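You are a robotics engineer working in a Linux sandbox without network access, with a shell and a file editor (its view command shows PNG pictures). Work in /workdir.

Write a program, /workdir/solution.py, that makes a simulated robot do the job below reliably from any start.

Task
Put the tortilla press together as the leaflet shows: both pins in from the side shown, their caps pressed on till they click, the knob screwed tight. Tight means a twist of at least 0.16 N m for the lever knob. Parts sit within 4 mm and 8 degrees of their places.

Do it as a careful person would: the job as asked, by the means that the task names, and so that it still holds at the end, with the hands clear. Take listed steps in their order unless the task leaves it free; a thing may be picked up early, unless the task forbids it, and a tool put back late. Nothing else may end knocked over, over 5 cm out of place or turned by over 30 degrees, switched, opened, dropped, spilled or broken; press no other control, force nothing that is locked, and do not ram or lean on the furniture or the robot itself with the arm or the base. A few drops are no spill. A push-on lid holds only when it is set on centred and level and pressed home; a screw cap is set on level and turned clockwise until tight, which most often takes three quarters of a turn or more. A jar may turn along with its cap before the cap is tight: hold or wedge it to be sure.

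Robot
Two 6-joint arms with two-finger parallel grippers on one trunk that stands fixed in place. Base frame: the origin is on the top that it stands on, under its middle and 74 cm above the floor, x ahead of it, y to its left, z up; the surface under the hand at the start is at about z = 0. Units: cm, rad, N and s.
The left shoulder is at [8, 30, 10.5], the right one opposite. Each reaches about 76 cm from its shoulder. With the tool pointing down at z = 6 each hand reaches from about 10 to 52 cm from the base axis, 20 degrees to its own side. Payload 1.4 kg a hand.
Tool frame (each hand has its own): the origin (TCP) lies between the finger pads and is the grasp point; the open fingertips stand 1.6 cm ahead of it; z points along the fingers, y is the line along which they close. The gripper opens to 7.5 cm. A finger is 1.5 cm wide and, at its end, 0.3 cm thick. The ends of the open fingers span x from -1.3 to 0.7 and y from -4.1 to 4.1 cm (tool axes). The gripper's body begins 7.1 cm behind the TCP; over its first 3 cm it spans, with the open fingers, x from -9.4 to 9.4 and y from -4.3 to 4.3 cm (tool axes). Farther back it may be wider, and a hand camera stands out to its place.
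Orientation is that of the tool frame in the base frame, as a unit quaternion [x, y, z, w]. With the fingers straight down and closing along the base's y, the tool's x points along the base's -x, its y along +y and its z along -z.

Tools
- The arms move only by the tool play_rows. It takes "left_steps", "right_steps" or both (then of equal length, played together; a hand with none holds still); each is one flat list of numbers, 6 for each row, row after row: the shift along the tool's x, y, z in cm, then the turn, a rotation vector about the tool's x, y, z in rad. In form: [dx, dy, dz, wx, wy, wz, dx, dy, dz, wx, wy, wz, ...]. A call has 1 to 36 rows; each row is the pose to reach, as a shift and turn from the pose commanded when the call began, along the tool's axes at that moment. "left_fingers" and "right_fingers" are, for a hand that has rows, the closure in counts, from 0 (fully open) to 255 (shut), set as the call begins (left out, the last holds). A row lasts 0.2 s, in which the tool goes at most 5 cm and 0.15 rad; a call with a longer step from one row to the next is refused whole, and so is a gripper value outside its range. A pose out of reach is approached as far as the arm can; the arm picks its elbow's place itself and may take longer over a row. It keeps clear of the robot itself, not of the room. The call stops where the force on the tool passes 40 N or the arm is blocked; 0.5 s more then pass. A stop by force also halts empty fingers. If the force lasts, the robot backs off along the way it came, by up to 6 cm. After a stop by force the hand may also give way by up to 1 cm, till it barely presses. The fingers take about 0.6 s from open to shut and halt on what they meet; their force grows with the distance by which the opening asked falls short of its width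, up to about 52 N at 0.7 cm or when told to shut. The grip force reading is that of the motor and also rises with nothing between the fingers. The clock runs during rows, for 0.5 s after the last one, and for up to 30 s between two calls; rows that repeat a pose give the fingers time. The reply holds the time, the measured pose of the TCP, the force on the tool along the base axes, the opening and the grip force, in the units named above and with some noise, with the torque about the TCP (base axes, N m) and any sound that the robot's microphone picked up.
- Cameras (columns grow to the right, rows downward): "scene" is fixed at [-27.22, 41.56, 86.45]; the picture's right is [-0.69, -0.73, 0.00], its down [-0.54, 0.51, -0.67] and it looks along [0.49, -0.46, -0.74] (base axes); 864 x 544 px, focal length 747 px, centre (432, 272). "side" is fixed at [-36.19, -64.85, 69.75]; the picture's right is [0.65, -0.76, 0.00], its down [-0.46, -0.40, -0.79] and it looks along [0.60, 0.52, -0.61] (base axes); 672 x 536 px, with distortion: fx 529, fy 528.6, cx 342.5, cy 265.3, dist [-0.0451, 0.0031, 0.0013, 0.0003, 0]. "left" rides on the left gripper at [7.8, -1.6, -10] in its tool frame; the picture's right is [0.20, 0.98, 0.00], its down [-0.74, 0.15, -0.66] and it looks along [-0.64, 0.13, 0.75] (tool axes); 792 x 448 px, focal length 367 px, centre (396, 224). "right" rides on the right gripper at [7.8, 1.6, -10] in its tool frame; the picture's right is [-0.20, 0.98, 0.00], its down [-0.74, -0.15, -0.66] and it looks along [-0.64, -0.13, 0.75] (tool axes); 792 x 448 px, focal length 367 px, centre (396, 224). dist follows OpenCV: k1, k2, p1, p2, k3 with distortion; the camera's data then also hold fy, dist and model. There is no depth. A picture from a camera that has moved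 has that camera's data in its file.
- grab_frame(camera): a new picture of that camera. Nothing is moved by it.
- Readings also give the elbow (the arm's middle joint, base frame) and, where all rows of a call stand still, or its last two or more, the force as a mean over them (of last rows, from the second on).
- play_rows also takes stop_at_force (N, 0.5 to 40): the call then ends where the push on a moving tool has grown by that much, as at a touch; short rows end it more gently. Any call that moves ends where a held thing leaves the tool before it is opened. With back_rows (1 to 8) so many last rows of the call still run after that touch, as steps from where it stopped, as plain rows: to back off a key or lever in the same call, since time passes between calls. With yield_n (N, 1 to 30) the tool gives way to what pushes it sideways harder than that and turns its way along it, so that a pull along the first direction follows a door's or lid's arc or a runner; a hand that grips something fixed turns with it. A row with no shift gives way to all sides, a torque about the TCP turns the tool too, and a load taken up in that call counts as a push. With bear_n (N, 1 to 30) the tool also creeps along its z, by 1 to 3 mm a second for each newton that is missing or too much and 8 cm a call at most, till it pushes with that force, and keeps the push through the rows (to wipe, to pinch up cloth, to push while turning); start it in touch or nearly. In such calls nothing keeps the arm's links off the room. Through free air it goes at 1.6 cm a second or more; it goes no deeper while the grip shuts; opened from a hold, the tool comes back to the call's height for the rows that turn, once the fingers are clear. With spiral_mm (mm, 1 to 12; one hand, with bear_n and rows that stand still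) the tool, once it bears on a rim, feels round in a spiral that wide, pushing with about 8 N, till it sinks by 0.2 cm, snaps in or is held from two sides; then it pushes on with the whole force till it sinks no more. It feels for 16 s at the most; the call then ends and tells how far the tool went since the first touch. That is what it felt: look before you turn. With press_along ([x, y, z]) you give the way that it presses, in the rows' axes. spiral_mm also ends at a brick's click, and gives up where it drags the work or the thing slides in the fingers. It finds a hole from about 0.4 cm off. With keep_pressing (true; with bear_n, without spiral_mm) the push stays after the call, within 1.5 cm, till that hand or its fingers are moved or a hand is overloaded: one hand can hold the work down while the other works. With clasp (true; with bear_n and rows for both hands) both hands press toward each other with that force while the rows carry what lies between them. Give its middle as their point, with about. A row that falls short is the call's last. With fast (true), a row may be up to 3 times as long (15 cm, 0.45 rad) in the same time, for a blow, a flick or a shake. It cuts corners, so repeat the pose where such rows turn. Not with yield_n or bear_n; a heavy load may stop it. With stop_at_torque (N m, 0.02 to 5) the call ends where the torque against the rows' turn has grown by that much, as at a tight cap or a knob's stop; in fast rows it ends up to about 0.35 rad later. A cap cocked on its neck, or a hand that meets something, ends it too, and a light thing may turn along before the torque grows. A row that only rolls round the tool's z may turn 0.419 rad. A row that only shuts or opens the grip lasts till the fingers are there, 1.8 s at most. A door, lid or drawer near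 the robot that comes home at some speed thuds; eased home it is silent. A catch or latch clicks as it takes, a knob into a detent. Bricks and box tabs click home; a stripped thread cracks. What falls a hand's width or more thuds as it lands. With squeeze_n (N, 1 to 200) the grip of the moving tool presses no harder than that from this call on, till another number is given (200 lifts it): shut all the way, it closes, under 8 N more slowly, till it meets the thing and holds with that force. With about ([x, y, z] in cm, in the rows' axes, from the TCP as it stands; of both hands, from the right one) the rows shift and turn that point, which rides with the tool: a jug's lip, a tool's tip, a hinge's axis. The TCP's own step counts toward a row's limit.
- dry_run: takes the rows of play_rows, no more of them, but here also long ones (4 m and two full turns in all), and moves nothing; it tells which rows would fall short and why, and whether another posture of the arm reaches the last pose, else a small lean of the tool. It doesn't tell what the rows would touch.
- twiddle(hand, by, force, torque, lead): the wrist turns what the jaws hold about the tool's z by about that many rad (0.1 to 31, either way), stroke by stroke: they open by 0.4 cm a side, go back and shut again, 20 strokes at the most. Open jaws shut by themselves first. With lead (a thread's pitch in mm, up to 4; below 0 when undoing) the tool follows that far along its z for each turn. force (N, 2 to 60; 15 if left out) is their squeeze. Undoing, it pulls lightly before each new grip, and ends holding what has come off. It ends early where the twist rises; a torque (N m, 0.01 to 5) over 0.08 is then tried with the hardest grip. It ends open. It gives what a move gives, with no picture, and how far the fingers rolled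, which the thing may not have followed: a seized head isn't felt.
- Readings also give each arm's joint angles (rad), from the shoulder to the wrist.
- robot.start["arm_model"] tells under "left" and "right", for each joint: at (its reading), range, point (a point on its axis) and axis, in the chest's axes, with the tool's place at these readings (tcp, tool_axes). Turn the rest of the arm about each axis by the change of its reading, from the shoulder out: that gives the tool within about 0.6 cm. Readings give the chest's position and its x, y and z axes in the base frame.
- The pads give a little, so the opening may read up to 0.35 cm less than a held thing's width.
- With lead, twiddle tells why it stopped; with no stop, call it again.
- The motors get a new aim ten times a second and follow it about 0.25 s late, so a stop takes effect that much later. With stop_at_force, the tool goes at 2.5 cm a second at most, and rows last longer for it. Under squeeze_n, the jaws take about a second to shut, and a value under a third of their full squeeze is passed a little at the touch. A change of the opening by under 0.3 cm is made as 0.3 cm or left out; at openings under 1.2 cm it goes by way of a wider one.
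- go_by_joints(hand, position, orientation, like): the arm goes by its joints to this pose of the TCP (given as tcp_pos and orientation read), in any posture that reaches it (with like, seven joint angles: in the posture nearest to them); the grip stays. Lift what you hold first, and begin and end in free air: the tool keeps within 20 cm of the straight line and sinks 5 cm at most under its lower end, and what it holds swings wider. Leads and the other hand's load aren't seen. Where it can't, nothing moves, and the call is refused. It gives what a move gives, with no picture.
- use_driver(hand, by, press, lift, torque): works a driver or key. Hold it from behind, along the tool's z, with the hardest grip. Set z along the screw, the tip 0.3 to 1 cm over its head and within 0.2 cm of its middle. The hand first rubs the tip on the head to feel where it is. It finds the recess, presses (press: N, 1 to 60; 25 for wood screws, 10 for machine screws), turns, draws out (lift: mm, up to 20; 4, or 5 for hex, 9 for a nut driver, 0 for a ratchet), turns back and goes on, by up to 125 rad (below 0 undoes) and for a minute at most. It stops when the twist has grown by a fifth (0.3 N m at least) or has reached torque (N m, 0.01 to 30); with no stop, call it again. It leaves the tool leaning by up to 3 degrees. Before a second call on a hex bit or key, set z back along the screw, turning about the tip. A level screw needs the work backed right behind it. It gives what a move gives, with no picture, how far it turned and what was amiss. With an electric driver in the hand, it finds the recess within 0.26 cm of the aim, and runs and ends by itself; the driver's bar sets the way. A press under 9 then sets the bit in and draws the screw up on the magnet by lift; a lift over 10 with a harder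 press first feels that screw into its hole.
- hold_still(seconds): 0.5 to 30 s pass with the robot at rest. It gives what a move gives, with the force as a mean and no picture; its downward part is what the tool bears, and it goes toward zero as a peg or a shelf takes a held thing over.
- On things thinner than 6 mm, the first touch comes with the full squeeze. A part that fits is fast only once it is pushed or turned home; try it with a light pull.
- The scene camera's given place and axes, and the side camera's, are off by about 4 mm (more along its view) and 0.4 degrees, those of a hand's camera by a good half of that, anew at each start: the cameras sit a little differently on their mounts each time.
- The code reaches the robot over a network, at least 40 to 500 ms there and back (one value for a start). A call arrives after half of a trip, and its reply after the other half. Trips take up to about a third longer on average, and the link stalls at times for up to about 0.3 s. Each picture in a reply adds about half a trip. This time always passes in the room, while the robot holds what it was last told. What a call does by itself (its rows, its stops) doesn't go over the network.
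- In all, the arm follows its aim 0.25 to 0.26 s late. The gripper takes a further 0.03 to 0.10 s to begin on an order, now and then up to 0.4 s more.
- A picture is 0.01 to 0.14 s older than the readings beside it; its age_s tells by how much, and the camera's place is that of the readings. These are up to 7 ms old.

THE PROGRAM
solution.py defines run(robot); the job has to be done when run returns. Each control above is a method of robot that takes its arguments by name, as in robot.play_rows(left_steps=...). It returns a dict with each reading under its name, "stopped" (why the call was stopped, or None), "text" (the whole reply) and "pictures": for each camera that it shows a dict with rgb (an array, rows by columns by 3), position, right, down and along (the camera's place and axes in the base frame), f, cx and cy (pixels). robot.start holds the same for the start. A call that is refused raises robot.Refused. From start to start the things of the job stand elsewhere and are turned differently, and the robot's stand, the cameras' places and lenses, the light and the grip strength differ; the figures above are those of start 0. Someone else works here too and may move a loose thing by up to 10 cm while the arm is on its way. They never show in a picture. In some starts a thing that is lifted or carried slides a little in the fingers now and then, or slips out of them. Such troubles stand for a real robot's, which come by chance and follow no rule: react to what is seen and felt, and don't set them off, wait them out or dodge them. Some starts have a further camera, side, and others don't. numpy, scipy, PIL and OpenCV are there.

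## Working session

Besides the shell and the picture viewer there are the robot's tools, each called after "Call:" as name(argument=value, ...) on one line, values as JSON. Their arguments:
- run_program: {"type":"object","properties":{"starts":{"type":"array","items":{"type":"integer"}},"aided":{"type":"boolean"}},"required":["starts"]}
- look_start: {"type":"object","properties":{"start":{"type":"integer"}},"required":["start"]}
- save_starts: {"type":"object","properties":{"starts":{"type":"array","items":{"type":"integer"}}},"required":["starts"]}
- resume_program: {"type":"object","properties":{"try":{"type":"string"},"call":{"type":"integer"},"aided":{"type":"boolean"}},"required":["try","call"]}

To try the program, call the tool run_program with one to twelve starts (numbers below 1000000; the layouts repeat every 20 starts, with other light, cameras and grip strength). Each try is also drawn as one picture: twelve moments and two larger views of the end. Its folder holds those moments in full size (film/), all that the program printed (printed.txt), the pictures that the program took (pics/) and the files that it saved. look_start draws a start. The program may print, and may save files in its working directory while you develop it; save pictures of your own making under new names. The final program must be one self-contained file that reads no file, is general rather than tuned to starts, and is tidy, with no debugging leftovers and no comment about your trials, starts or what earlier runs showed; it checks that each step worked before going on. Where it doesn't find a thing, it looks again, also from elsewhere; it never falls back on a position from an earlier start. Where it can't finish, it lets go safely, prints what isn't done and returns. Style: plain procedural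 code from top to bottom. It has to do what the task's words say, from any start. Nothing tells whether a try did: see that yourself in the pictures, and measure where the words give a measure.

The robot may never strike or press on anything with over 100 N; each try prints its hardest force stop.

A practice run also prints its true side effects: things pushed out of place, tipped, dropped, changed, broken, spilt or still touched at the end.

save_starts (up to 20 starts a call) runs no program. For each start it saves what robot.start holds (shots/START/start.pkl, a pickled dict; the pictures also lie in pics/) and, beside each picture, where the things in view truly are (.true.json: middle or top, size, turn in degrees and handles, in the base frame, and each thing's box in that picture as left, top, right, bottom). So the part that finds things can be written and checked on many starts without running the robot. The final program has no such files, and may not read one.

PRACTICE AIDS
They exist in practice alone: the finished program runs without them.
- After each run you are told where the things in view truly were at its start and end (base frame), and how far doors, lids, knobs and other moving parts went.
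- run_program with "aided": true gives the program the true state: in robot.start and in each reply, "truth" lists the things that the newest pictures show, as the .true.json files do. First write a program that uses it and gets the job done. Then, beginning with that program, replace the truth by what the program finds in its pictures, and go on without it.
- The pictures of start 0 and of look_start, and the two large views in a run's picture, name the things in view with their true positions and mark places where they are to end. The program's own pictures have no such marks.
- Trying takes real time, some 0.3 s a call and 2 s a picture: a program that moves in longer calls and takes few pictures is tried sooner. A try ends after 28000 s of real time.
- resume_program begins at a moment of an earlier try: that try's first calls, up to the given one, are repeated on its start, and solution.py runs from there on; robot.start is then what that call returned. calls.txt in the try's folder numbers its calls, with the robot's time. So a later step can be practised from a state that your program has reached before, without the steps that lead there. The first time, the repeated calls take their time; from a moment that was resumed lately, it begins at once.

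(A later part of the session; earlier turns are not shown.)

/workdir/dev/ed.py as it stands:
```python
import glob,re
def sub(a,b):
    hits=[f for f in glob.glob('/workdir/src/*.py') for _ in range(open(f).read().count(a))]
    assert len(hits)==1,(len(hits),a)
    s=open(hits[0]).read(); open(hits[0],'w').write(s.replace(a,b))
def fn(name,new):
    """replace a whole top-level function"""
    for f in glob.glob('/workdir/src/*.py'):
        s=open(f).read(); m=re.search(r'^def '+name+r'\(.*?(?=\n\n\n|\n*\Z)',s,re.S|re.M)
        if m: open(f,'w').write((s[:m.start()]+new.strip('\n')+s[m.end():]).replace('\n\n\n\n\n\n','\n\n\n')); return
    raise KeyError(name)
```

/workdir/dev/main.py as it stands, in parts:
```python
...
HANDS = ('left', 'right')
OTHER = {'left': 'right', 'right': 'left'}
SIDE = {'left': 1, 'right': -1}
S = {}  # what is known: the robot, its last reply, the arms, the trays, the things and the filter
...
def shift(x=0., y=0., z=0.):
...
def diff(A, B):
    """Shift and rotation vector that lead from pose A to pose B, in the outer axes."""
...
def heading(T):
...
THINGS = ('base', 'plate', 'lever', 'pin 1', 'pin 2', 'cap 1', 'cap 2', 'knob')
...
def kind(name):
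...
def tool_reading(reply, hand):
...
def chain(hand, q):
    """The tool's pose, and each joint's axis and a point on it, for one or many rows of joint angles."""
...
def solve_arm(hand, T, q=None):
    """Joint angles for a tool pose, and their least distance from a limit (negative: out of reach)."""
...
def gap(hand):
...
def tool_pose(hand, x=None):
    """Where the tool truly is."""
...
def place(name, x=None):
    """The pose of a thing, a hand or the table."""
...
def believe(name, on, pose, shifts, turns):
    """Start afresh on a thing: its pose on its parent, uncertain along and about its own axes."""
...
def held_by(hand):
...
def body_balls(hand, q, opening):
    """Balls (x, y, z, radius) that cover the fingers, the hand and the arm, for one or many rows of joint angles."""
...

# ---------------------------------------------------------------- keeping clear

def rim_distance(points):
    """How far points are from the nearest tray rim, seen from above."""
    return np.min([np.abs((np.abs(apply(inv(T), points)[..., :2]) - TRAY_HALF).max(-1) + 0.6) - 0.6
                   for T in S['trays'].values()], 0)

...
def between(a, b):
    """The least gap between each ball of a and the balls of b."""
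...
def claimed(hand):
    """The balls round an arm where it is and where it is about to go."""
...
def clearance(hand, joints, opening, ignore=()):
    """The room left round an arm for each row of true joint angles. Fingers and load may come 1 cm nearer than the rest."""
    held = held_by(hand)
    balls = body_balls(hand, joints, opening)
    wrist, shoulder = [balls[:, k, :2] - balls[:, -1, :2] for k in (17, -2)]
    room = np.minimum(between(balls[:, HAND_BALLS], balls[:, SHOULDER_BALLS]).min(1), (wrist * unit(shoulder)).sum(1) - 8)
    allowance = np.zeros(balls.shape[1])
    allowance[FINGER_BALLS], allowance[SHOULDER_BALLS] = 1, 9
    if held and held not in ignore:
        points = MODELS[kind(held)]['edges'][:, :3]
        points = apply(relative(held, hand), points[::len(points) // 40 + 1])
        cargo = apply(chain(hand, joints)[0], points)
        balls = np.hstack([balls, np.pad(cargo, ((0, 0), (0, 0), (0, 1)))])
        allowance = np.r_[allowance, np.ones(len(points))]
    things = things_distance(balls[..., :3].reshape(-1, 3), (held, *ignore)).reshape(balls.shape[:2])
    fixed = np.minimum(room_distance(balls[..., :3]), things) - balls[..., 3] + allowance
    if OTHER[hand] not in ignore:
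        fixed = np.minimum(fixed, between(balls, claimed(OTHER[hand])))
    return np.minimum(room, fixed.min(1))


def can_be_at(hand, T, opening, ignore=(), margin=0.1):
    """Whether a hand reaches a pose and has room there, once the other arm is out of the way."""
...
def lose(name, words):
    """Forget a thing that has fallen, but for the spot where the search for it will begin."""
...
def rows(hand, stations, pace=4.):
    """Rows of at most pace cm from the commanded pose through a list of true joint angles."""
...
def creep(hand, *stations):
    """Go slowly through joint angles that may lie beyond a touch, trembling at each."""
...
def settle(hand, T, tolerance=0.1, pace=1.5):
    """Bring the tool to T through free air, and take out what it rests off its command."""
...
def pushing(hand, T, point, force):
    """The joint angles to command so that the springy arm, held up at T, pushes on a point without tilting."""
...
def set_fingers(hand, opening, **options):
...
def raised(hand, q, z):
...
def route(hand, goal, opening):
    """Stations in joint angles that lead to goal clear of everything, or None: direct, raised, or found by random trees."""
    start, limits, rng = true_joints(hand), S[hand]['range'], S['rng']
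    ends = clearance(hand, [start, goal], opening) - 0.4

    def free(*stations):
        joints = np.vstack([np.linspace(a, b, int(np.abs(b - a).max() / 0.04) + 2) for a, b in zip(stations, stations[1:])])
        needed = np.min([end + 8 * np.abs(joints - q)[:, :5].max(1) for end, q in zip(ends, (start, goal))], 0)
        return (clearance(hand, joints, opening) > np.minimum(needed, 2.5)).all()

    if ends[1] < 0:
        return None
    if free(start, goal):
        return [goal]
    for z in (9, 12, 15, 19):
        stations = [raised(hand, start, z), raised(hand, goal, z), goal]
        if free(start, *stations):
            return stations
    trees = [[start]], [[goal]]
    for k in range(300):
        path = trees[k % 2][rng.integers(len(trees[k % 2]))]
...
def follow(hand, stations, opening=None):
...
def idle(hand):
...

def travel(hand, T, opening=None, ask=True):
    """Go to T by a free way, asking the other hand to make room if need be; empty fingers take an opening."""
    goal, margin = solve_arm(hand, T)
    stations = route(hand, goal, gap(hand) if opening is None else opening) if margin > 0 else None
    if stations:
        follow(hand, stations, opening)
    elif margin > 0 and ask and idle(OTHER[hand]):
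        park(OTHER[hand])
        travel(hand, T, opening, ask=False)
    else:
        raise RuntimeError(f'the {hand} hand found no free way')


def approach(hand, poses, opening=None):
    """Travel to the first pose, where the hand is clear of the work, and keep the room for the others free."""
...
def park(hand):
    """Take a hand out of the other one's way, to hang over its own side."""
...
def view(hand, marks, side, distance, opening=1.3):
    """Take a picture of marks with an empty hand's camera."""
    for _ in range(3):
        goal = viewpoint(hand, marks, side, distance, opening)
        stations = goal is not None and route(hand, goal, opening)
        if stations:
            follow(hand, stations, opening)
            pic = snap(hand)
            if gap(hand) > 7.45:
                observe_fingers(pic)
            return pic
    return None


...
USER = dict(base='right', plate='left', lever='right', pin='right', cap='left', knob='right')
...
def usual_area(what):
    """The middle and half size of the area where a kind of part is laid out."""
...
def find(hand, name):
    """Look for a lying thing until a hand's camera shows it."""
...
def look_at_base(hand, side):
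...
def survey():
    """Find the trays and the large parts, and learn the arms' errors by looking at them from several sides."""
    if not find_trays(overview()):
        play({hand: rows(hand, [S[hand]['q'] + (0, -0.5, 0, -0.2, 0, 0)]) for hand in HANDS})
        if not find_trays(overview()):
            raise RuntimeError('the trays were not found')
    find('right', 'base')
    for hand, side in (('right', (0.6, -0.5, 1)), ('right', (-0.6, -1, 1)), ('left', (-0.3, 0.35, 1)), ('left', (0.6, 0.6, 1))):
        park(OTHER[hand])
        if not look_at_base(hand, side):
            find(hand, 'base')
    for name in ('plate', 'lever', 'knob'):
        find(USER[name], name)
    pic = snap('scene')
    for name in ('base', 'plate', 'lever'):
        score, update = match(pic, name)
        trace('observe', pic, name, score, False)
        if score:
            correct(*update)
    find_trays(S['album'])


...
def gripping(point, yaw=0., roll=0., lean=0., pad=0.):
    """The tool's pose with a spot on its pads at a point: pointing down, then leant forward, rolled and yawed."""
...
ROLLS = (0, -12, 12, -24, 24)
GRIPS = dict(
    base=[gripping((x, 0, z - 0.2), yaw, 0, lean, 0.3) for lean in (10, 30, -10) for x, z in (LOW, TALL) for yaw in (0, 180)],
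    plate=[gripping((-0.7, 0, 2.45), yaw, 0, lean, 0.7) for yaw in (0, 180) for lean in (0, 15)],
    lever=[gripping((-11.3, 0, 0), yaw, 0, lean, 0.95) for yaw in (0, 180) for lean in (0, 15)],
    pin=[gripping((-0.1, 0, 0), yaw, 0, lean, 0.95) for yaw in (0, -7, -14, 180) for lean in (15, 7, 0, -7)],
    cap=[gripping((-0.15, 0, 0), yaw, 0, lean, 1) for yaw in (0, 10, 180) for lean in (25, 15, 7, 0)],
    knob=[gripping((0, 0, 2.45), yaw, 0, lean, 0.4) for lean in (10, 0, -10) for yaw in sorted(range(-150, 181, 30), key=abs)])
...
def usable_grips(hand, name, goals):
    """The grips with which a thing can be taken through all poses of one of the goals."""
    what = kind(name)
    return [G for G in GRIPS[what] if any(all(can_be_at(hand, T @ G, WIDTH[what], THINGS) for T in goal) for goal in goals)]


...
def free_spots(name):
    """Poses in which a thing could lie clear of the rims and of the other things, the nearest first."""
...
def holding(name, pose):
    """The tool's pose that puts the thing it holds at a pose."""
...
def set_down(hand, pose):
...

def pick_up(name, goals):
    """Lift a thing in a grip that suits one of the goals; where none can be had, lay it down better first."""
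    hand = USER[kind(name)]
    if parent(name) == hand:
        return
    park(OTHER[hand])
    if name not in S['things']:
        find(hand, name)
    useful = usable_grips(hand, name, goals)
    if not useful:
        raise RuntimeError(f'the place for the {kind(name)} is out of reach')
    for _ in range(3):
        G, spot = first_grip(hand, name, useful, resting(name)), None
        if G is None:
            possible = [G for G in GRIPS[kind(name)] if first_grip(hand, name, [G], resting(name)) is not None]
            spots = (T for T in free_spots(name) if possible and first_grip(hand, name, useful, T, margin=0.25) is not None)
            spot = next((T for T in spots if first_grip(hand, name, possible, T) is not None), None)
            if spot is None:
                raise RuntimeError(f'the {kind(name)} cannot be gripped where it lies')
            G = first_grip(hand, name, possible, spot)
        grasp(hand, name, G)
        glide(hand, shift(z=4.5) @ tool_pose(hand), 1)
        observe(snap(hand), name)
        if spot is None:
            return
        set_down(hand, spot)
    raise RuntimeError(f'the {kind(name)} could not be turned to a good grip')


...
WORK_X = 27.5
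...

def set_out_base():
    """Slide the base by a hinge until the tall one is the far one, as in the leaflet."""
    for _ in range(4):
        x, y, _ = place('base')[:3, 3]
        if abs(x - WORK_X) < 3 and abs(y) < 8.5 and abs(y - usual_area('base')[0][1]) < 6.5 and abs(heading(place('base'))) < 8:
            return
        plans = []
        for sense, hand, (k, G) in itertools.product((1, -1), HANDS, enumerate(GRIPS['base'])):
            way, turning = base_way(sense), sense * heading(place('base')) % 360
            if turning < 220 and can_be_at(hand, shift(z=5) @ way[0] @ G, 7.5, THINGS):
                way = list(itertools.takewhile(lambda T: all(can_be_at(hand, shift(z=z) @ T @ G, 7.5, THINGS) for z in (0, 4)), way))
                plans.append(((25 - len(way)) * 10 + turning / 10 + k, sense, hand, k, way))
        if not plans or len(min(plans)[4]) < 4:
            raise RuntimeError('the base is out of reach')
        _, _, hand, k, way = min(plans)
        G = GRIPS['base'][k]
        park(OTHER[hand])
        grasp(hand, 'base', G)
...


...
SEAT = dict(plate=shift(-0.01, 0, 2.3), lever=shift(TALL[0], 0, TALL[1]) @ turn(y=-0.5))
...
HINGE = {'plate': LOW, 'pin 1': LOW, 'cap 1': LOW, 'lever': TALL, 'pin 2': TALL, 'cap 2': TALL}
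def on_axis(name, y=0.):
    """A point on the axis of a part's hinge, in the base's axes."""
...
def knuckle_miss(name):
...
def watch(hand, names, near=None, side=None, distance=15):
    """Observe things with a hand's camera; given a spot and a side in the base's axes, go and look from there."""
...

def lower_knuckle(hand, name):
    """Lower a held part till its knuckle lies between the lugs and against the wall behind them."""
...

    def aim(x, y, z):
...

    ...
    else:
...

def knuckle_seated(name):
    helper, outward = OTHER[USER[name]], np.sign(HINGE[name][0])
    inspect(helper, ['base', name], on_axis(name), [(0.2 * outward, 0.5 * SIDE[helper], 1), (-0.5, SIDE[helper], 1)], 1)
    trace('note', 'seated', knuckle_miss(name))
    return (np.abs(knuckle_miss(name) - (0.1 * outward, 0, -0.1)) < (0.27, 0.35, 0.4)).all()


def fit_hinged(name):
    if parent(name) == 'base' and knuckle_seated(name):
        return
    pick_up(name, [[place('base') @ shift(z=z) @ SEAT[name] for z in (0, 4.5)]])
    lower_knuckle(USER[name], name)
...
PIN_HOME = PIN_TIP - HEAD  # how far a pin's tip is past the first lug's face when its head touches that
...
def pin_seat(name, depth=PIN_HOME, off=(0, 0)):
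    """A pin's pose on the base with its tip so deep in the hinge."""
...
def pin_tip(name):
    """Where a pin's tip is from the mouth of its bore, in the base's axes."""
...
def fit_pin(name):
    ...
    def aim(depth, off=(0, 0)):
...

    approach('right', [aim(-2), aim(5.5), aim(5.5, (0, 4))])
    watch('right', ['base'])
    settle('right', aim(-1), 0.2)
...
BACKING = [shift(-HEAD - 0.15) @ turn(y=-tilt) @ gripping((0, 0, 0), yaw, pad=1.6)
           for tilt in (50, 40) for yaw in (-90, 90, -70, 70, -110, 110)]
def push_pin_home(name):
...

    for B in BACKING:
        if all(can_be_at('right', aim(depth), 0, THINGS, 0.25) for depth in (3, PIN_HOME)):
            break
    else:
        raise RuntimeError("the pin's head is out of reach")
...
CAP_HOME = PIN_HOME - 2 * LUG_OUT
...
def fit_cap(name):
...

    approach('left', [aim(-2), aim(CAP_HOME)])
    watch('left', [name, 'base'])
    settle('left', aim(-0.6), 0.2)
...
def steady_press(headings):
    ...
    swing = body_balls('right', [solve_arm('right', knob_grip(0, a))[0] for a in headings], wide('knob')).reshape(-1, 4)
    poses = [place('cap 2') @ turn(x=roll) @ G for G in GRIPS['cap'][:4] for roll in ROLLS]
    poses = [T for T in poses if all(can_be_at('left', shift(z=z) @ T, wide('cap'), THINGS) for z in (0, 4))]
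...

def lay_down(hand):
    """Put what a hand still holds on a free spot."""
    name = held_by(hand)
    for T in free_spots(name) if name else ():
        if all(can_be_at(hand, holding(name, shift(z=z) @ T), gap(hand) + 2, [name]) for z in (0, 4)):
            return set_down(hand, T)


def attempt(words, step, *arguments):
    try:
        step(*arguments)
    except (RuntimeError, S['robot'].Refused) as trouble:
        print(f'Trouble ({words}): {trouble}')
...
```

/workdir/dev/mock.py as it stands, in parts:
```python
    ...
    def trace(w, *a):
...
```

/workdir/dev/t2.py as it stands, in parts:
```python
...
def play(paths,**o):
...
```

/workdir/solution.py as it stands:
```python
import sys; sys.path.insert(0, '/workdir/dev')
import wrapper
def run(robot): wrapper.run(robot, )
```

```bash
cd /workdir; rm -rf tmp/src_v3; cp -r src tmp/src_v3; cd dev; python3 - <<'E'
from ed import *
# arm-arm berth
sub('''        fixed = np.minimum(fixed, between(balls, claimed(OTHER[hand])))
''','''        other = claimed(OTHER[hand])
        fixed = np.min([fixed, between(balls, other) - BERTH * (balls[..., 3] > 3), between(balls, other[other[:, 3] > 3]) - BERTH], 0)
''')
sub('''# ---------------------------------------------------------------- keeping clear

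''','''# ---------------------------------------------------------------- keeping clear

BERTH = 1.2  # extra room between one arm and the thick parts of the other


''')
# fingers open only at the end of a way
fn('follow','''
def go_to(hand, goal, opening):
    """Take a free way to joint angles. Empty fingers go to an opening: before the way if narrower, after it if wider."""
    before = gap(hand)
    opening = before if opening is None else opening
    stations = clearance(hand, [goal], opening)[0] > 0.4 and route(hand, goal, min(before, opening))
    if not stations:
        return False
    if opening < before - 0.3:
        set_fingers(hand, opening)
    if not play({hand: rows(hand, [q for q in stations for _ in range(2)][:-1], 3 if held_by(hand) else 4.8)}):
        return False
    reading = tool_reading(S['reply'], hand)
    if norm(diff(S[hand]['command'], reading)[:3]) > 0.5:
        S[hand]['command'] = reading
    if opening > before + 0.3:
        set_fingers(hand, opening)
    return True
''')
sub('''    if ends[1] < 0:
        return None
''','')
fn('travel','''
def travel(hand, T, opening=None, ask=True):
    """Go to T by a free way, asking the other hand to make room if need be."""
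    goal, margin = solve_arm(hand, T)
    for _ in range(3 * (margin > 0)):
        if go_to(hand, goal, opening):
            return
        if ask and idle(OTHER[hand]):
            park(OTHER[hand])
    raise RuntimeError(f'the {hand} hand found no free way')
''')
sub('''        stations = goal is not None and route(hand, goal, opening)
        if stations:
            follow(hand, stations, opening)
''','''        if goal is not None and go_to(hand, goal, opening):
''')
# seating
fn('knuckle_seated','''
def knuckle_seated(name):
    """Whether a part that was let go lies on its seat. If it isn't seen there, it is looked for close by."""
    helper, outward = OTHER[USER[name]], np.sign(HINGE[name][0])
    for doubts in (((0.25, 0.2, 0.1), (0.4, 0.5, 1.2)), (0.8, 4)):
        believe(name, 'base', SEAT[name], *doubts)
        if any(watch(helper, ['base', name], on_axis(name), (x, 0.7 * SIDE[helper], 1)) for x in (0.2 * outward, -0.5)):
            trace('note', 'seated', knuckle_miss(name))
            return knuckle_miss(name)[0] * outward > -0.2 and knuckle_miss(name)[2] < 0.5
    lose(name, 'is not on the base')
''')
# cap grip and backing
sub('''    return [G for G in GRIPS[what] if any(all(''','''    grips = GRIPS[what][:4] if what == 'cap' else GRIPS[what]  # only a leaning hand leaves the other one room to press
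    return [G for G in grips if any(all(''')
sub('''cap=[gripping((-0.15, 0, 0), yaw, 0, lean, 1) for yaw in (0, 10, 180) for lean in (25, 15, 7, 0)],''',
'''cap=[gripping((-0.15, 0, 0), yaw, 0, lean, 1) for lean in (25, 15, 5, -5) for yaw in (0, 10)]
    + [gripping((-0.15, 0, 0), 180, 0, lean, 1) for lean in (15, 0)],''')
sub('''for G in GRIPS['cap'][:4] for roll in ROLLS]''','''for G in GRIPS['cap'][:8:2] for roll in ROLLS]''')
sub('''    for B in BACKING:
        if all(can_be_at('right', aim(depth), 0, THINGS, 0.25) for depth in (3, PIN_HOME)):
            break
''','''    for room, B in itertools.product((5, 3.5), BACKING):
        if all(can_be_at('right', aim(depth), 0, THINGS, 0.25) for depth in (3, PIN_HOME)) \\
                and between(body_balls('right', solve_arm('right', aim(PIN_HOME))[0], 0), claimed('left')).min() > room:
            break
''')
# look before going down beside the base
sub('''def lower_knuckle(hand, name):''','''def check_base(hand, T):
    """See from above a pose beside the base that the base is still there."""
    travel(hand, chain(hand, raised(hand, solve_arm(hand, T)[0], 10.5))[0])
    if not watch(hand, ['base']) and not look_at_base(OTHER[hand], (0, -0.6 * SIDE[hand], 1)):
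        raise RuntimeError('the base had moved')


def lower_knuckle(hand, name):''')
sub('''    approach('right', [aim(-2), aim(5.5), aim(5.5, (0, 4))])
''','''    check_base('right', aim(-2))
    approach('right', [aim(-2), aim(5.5), aim(5.5, (0, 4))])
''')
sub('''    approach('left', [aim(-2), aim(CAP_HOME)])
''','''    check_base('left', aim(-2))
    approach('left', [aim(-2), aim(CAP_HOME)])
''')
# set the base out again
sub('''def set_out_base():
    """Slide the base by a hinge until the tall one is the far one, as in the leaflet."""
    for _ in range(4):
        x, y, _ = place('base')[:3, 3]
        if abs(x - WORK_X) < 3 and abs(y) < 8.5 and abs(y - usual_area('base')[0][1]) < 6.5 and abs(heading(place('base'))) < 8:
            return
''','''def set_out_base(limits=(3, 8.5, 6.5, 8)):
    """Slide the base by a hinge to between the hands, until the tall hinge is the far one, as in the leaflet."""
    for _ in range(4):
        x, y, _ = place('base')[:3, 3]
        if (np.abs([x - WORK_X, y, y - usual_area('base')[0][1], heading(place('base'))]) < limits).all():
            return
        for hand in HANDS:
            lay_down(hand)
''')
sub('''if turning < 220 and can_be_at(hand, shift(z=5) @ way[0] @ G, 7.5, THINGS):''',
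    '''if turning < 220 and all(can_be_at(hand, shift(z=z) @ way[0] @ G, 7.5, ('base', 'plate', 'lever')) for z in (0, 5)):''')
sub('''            find(hand, 'base')


def lay_down(hand):
    """Put what a hand still holds on a free spot."""
    name = held_by(hand)
    for T in free_spots(name) if name else ():
        if all(can_be_at(hand, holding(name, shift(z=z) @ T), gap(hand) + 2, [name]) for z in (0, 4)):
            return set_down(hand, T)
''','''            find(hand, 'base')
        set_out_base((3.6, 10.5, 7.5, 13))
''')
sub('''def pick_up(name, goals):''','''def lay_down(hand):
    """Put what a hand holds on a free spot on its own side."""
    name = held_by(hand)
    if name:
        park(hand)
        for T in free_spots(name):
            if all(can_be_at(hand, holding(name, shift(z=z) @ T), gap(hand) + 2, [name]) for z in (0, 4)):
                return set_down(hand, T)
        raise RuntimeError(f'there is no free spot for the {kind(name)}')


def pick_up(name, goals):''')
E
cd ..; python3 build.py dev; cd dev; export OMP_NUM_THREADS=1; (python3 mock.py 0 1 2 3 4 5 6 7 8 9 > ../tmp/m1.txt 2>&1 & python3 mock.py 10 11 12 13 14 15 16 17 18 19 > ../tmp/m2.txt 2>&1; wait); cat ../tmp/m1.txt ../tmp/m2.txt | grep -v "put together" | sed 's/{.*}//' | cut -c1-200
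```

```text
Still running in the background as job /tmp/bash_jobs.1000/921c1988470a (pid 4846).
```

```bash
cat /tmp/bash_jobs.1000/921c1988470a/std*
```

```text
0  cpu 59 base [27.5 -6.3] baser platel pin 1r cap 1l [l m1.05 d14 c6.6] [r m0.31 d4 c6.6] leverr pin 2r cap 2l [l m0.87 d11 c6.1] [r m0.49 d5 c6.1] knobr steady 5.0
1  cpu 55 base [27.5  5. ] basel platel pin 1r cap 1l [l m0.70 d12 c6.1] [r m0.48 d7 c6.1] leverr pin 2r cap 2l [l m0.81 d10 c6.1] [r m0.63 d6 c6.1] knobr steady 3.4
2  cpu 55 base [27.5  0. ] basel platel pin 1r cap 1l [l m0.84 d13 c6.1] [r m0.39 d6 c6.1] leverr pin 2r cap 2l [l m0.86 d10 c6.1] [r m0.56 d5 c6.1] knobr steady 5.0
3  cpu 50 base [27.5  0. ] basel platel pin 1r cap 1l [l m0.84 d13 c6.1] [r m0.39 d6 c6.1] leverr pin 2r cap 2l [l m0.86 d10 c6.1] [r m0.56 d5 c6.1] knobr steady 5.0
4  cpu 53 base [27.5 -5.1] baser platel pin 1r cap 1l [l m1.01 d13 c6.1] [r m0.35 d4 c6.1] leverr pin 2r cap 2l [l m0.88 d11 c6.1] [r m0.50 d5 c6.1] knobr steady 5.0
5  cpu 50 base [27.5  0. ] basel platel pin 1r cap 1l [l m0.84 d13 c6.1] [r m0.39 d6 c6.1] leverr pin 2r cap 2l [l m0.86 d10 c6.1] [r m0.56 d5 c6.1] knobr steady 5.0
6  cpu 59 base [27.5  4.5] basel platel pin 1r cap 1l [l m0.86 d13 c4.3] [r m0.47 d7 c4.3] leverr pin 2r cap 2l [l m0.82 d10 c6.1] [r m0.62 d6 c6.1] knobr steady 3.6
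7  cpu 60 base [27.5  0. ] basel platel pin 1r cap 1l [l m0.84 d13 c6.1] [r m0.39 d6 c6.1] leverr pin 2r cap 2l [l m0.86 d10 c6.1] [r m0.56 d5 c6.1] knobr steady 5.0
8  cpu 62 base [27.5 -1. ] baser platel pin 1r cap 1l [l m0.87 d13 c6.1] [r m0.37 d5 c6.1] leverr pin 2r cap 2l [l m0.87 d11 c6.1] [r m0.55 d5 c6.1] knobr steady 5.0
9  cpu 70 base [27.5 -0.6] baser platel platel pin 1r cap 1l [l m0.86 d13 c6.1] [r m0.38 d6 c6.1] leverr pin 2r cap 2l [l m0.86 d10 c6.1] [r m0.55 d5 c6.1] knobr steady 5.0
10  cpu 58 base [27.5  4.4] basel platel pin 1r cap 1l [l m0.86 d13 c4.3] [r m0.47 d7 c4.3] leverr pin 2r cap 2l [l m0.82 d10 c6.1] [r m0.62 d6 c6.1] knobr steady 3.6
11  cpu 54 base [27.5 -5.7] basel platel platel pin 1r cap 1l [l m1.04 d14 c6.1] [r m0.34 d4 c6.1] leverr pin 2r cap 2l [l m0.88 d11 c6.1] [r m0.49 d5 c6.1] knobr steady 5.0
12  cpu 56 base [27.5  4.2] basel platel platel pin 1r cap 1l [l m0.87 d13 c4.3] [r m0.46 d7 c4.3] leverr pin 2r cap 2l [l m0.82 d10 c6.1] [r m0.62 d6 c6.1] knobr steady 3.6
13  cpu 55 base [27.5 -5.2] baser platel pin 1r cap 1l [l m1.01 d13 c6.1] [r m0.35 d4 c6.1] leverr pin 2r cap 2l [l m0.88 d11 c6.1] [r m0.50 d5 c6.1] knobr steady 5.0
14  cpu 55 base [27.5  0. ] baser basel platel pin 1r cap 1l [l m0.84 d13 c6.1] [r m0.39 d6 c6.1] leverr pin 2r cap 2l [l m0.86 d10 c6.1] [r m0.56 d5 c6.1] knobr steady 5.0
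15  cpu 56 base [27.5  4.4] basel basel platel pin 1r cap 1l [l m0.86 d13 c4.3] [r m0.47 d7 c4.3] leverr pin 2r cap 2l [l m0.82 d10 c6.1] [r m0.62 d6 c6.1] knobr steady 3.6
16  cpu 66 base [27.5 -0. ] baser platel platel pin 1r cap 1l [l m0.84 d13 c6.1] [r m0.39 d6 c6.1] leverr pin 2r cap 2l [l m0.86 d10 c6.1] [r m0.56 d5 c6.1] knobr steady 5.0
17  cpu 61 base [27.5  0. ] basel platel pin 1r cap 1l [l m0.84 d13 c6.1] [r m0.39 d6 c6.1] leverr pin 2r cap 2l [l m0.86 d10 c6.1] [r m0.56 d5 c6.1] knobr steady 5.0
18  cpu 61 base [27.5  0. ] basel platel platel pin 1r cap 1l [l m0.84 d13 c6.1] [r m0.39 d6 c6.1] leverr pin 2r cap 2l [l m0.86 d10 c6.1] [r m0.56 d5 c6.1] knobr steady 5.0
19  cpu 61 base [27.5  0. ] basel platel pin 1r cap 1l [l m0.84 d13 c6.1] [r m0.39 d6 c6.1] leverr pin 2r cap 2l [l m0.86 d10 c6.1] [r m0.56 d5 c6.1] knobr steady 5.0
```

```bash
cd /workdir/dev; python3 - <<'E'
from ed import *
fn('push_pin_home','''
def push_pin_home(name):
    """Push on a pin's head with the tips of the shut right fingers, and stay there."""
    def room(B):
        poses = [place('base') @ pin_seat(name, depth) @ B for depth in (3, PIN_HOME)]
        to_left = between(body_balls('right', solve_arm('right', poses[1])[0], 0), claimed('left')).min()
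        return min(to_left, 4) * all(can_be_at('right', T, 0, THINGS, 0.25) for T in poses)

    def aim(depth):
        return place('base') @ pin_seat(name, depth) @ backing

    backing, depth = max(BACKING, key=room), pin_tip(name)[1]
    if room(backing) < 2:
        raise RuntimeError("the pin's head is out of reach")
    approach('right', [shift(z=1.5) @ aim(depth - 2), aim(PIN_HOME)], 0)
    settle('right', aim(depth - 0.6), 0.2)
    creep('right', pushing('right', aim(PIN_HOME), aim(PIN_HOME)[:3, 3], 1.5 * place('base')[:3, 1]))
    short = diff(tool_pose('right'), aim(PIN_HOME))[:3] @ place('base')[:3, 1]
    trace('note', 'home', diff(aim(PIN_HOME), tool_pose('right')))
    believe(name, 'base', pin_seat(name, PIN_HOME - max(0, short)), (0.2, 0.03, 0.03), 0.3)
    if short > 0.7:
        raise RuntimeError('the pin did not go home')
''')
E
cd ..; python3 build.py dev; cd dev; export OMP_NUM_THREADS=1; python3 mock.py 6 | cut -c1-250
```

```text
The press is put together.
6 {'pics': 87, 'rows': 2150, 'calls': 269, 'strokes': 3} cpu 68 base [27.5  4.5] basel platel pin 1r cap 1l [l m0.86 d13 c4.3] [r m0.47 d7 c4.3] leverr pin 2r cap 2l [l m0.82 d10 c6.1] [r m0.62 d6 c6.1] knobr steady 3.6
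```

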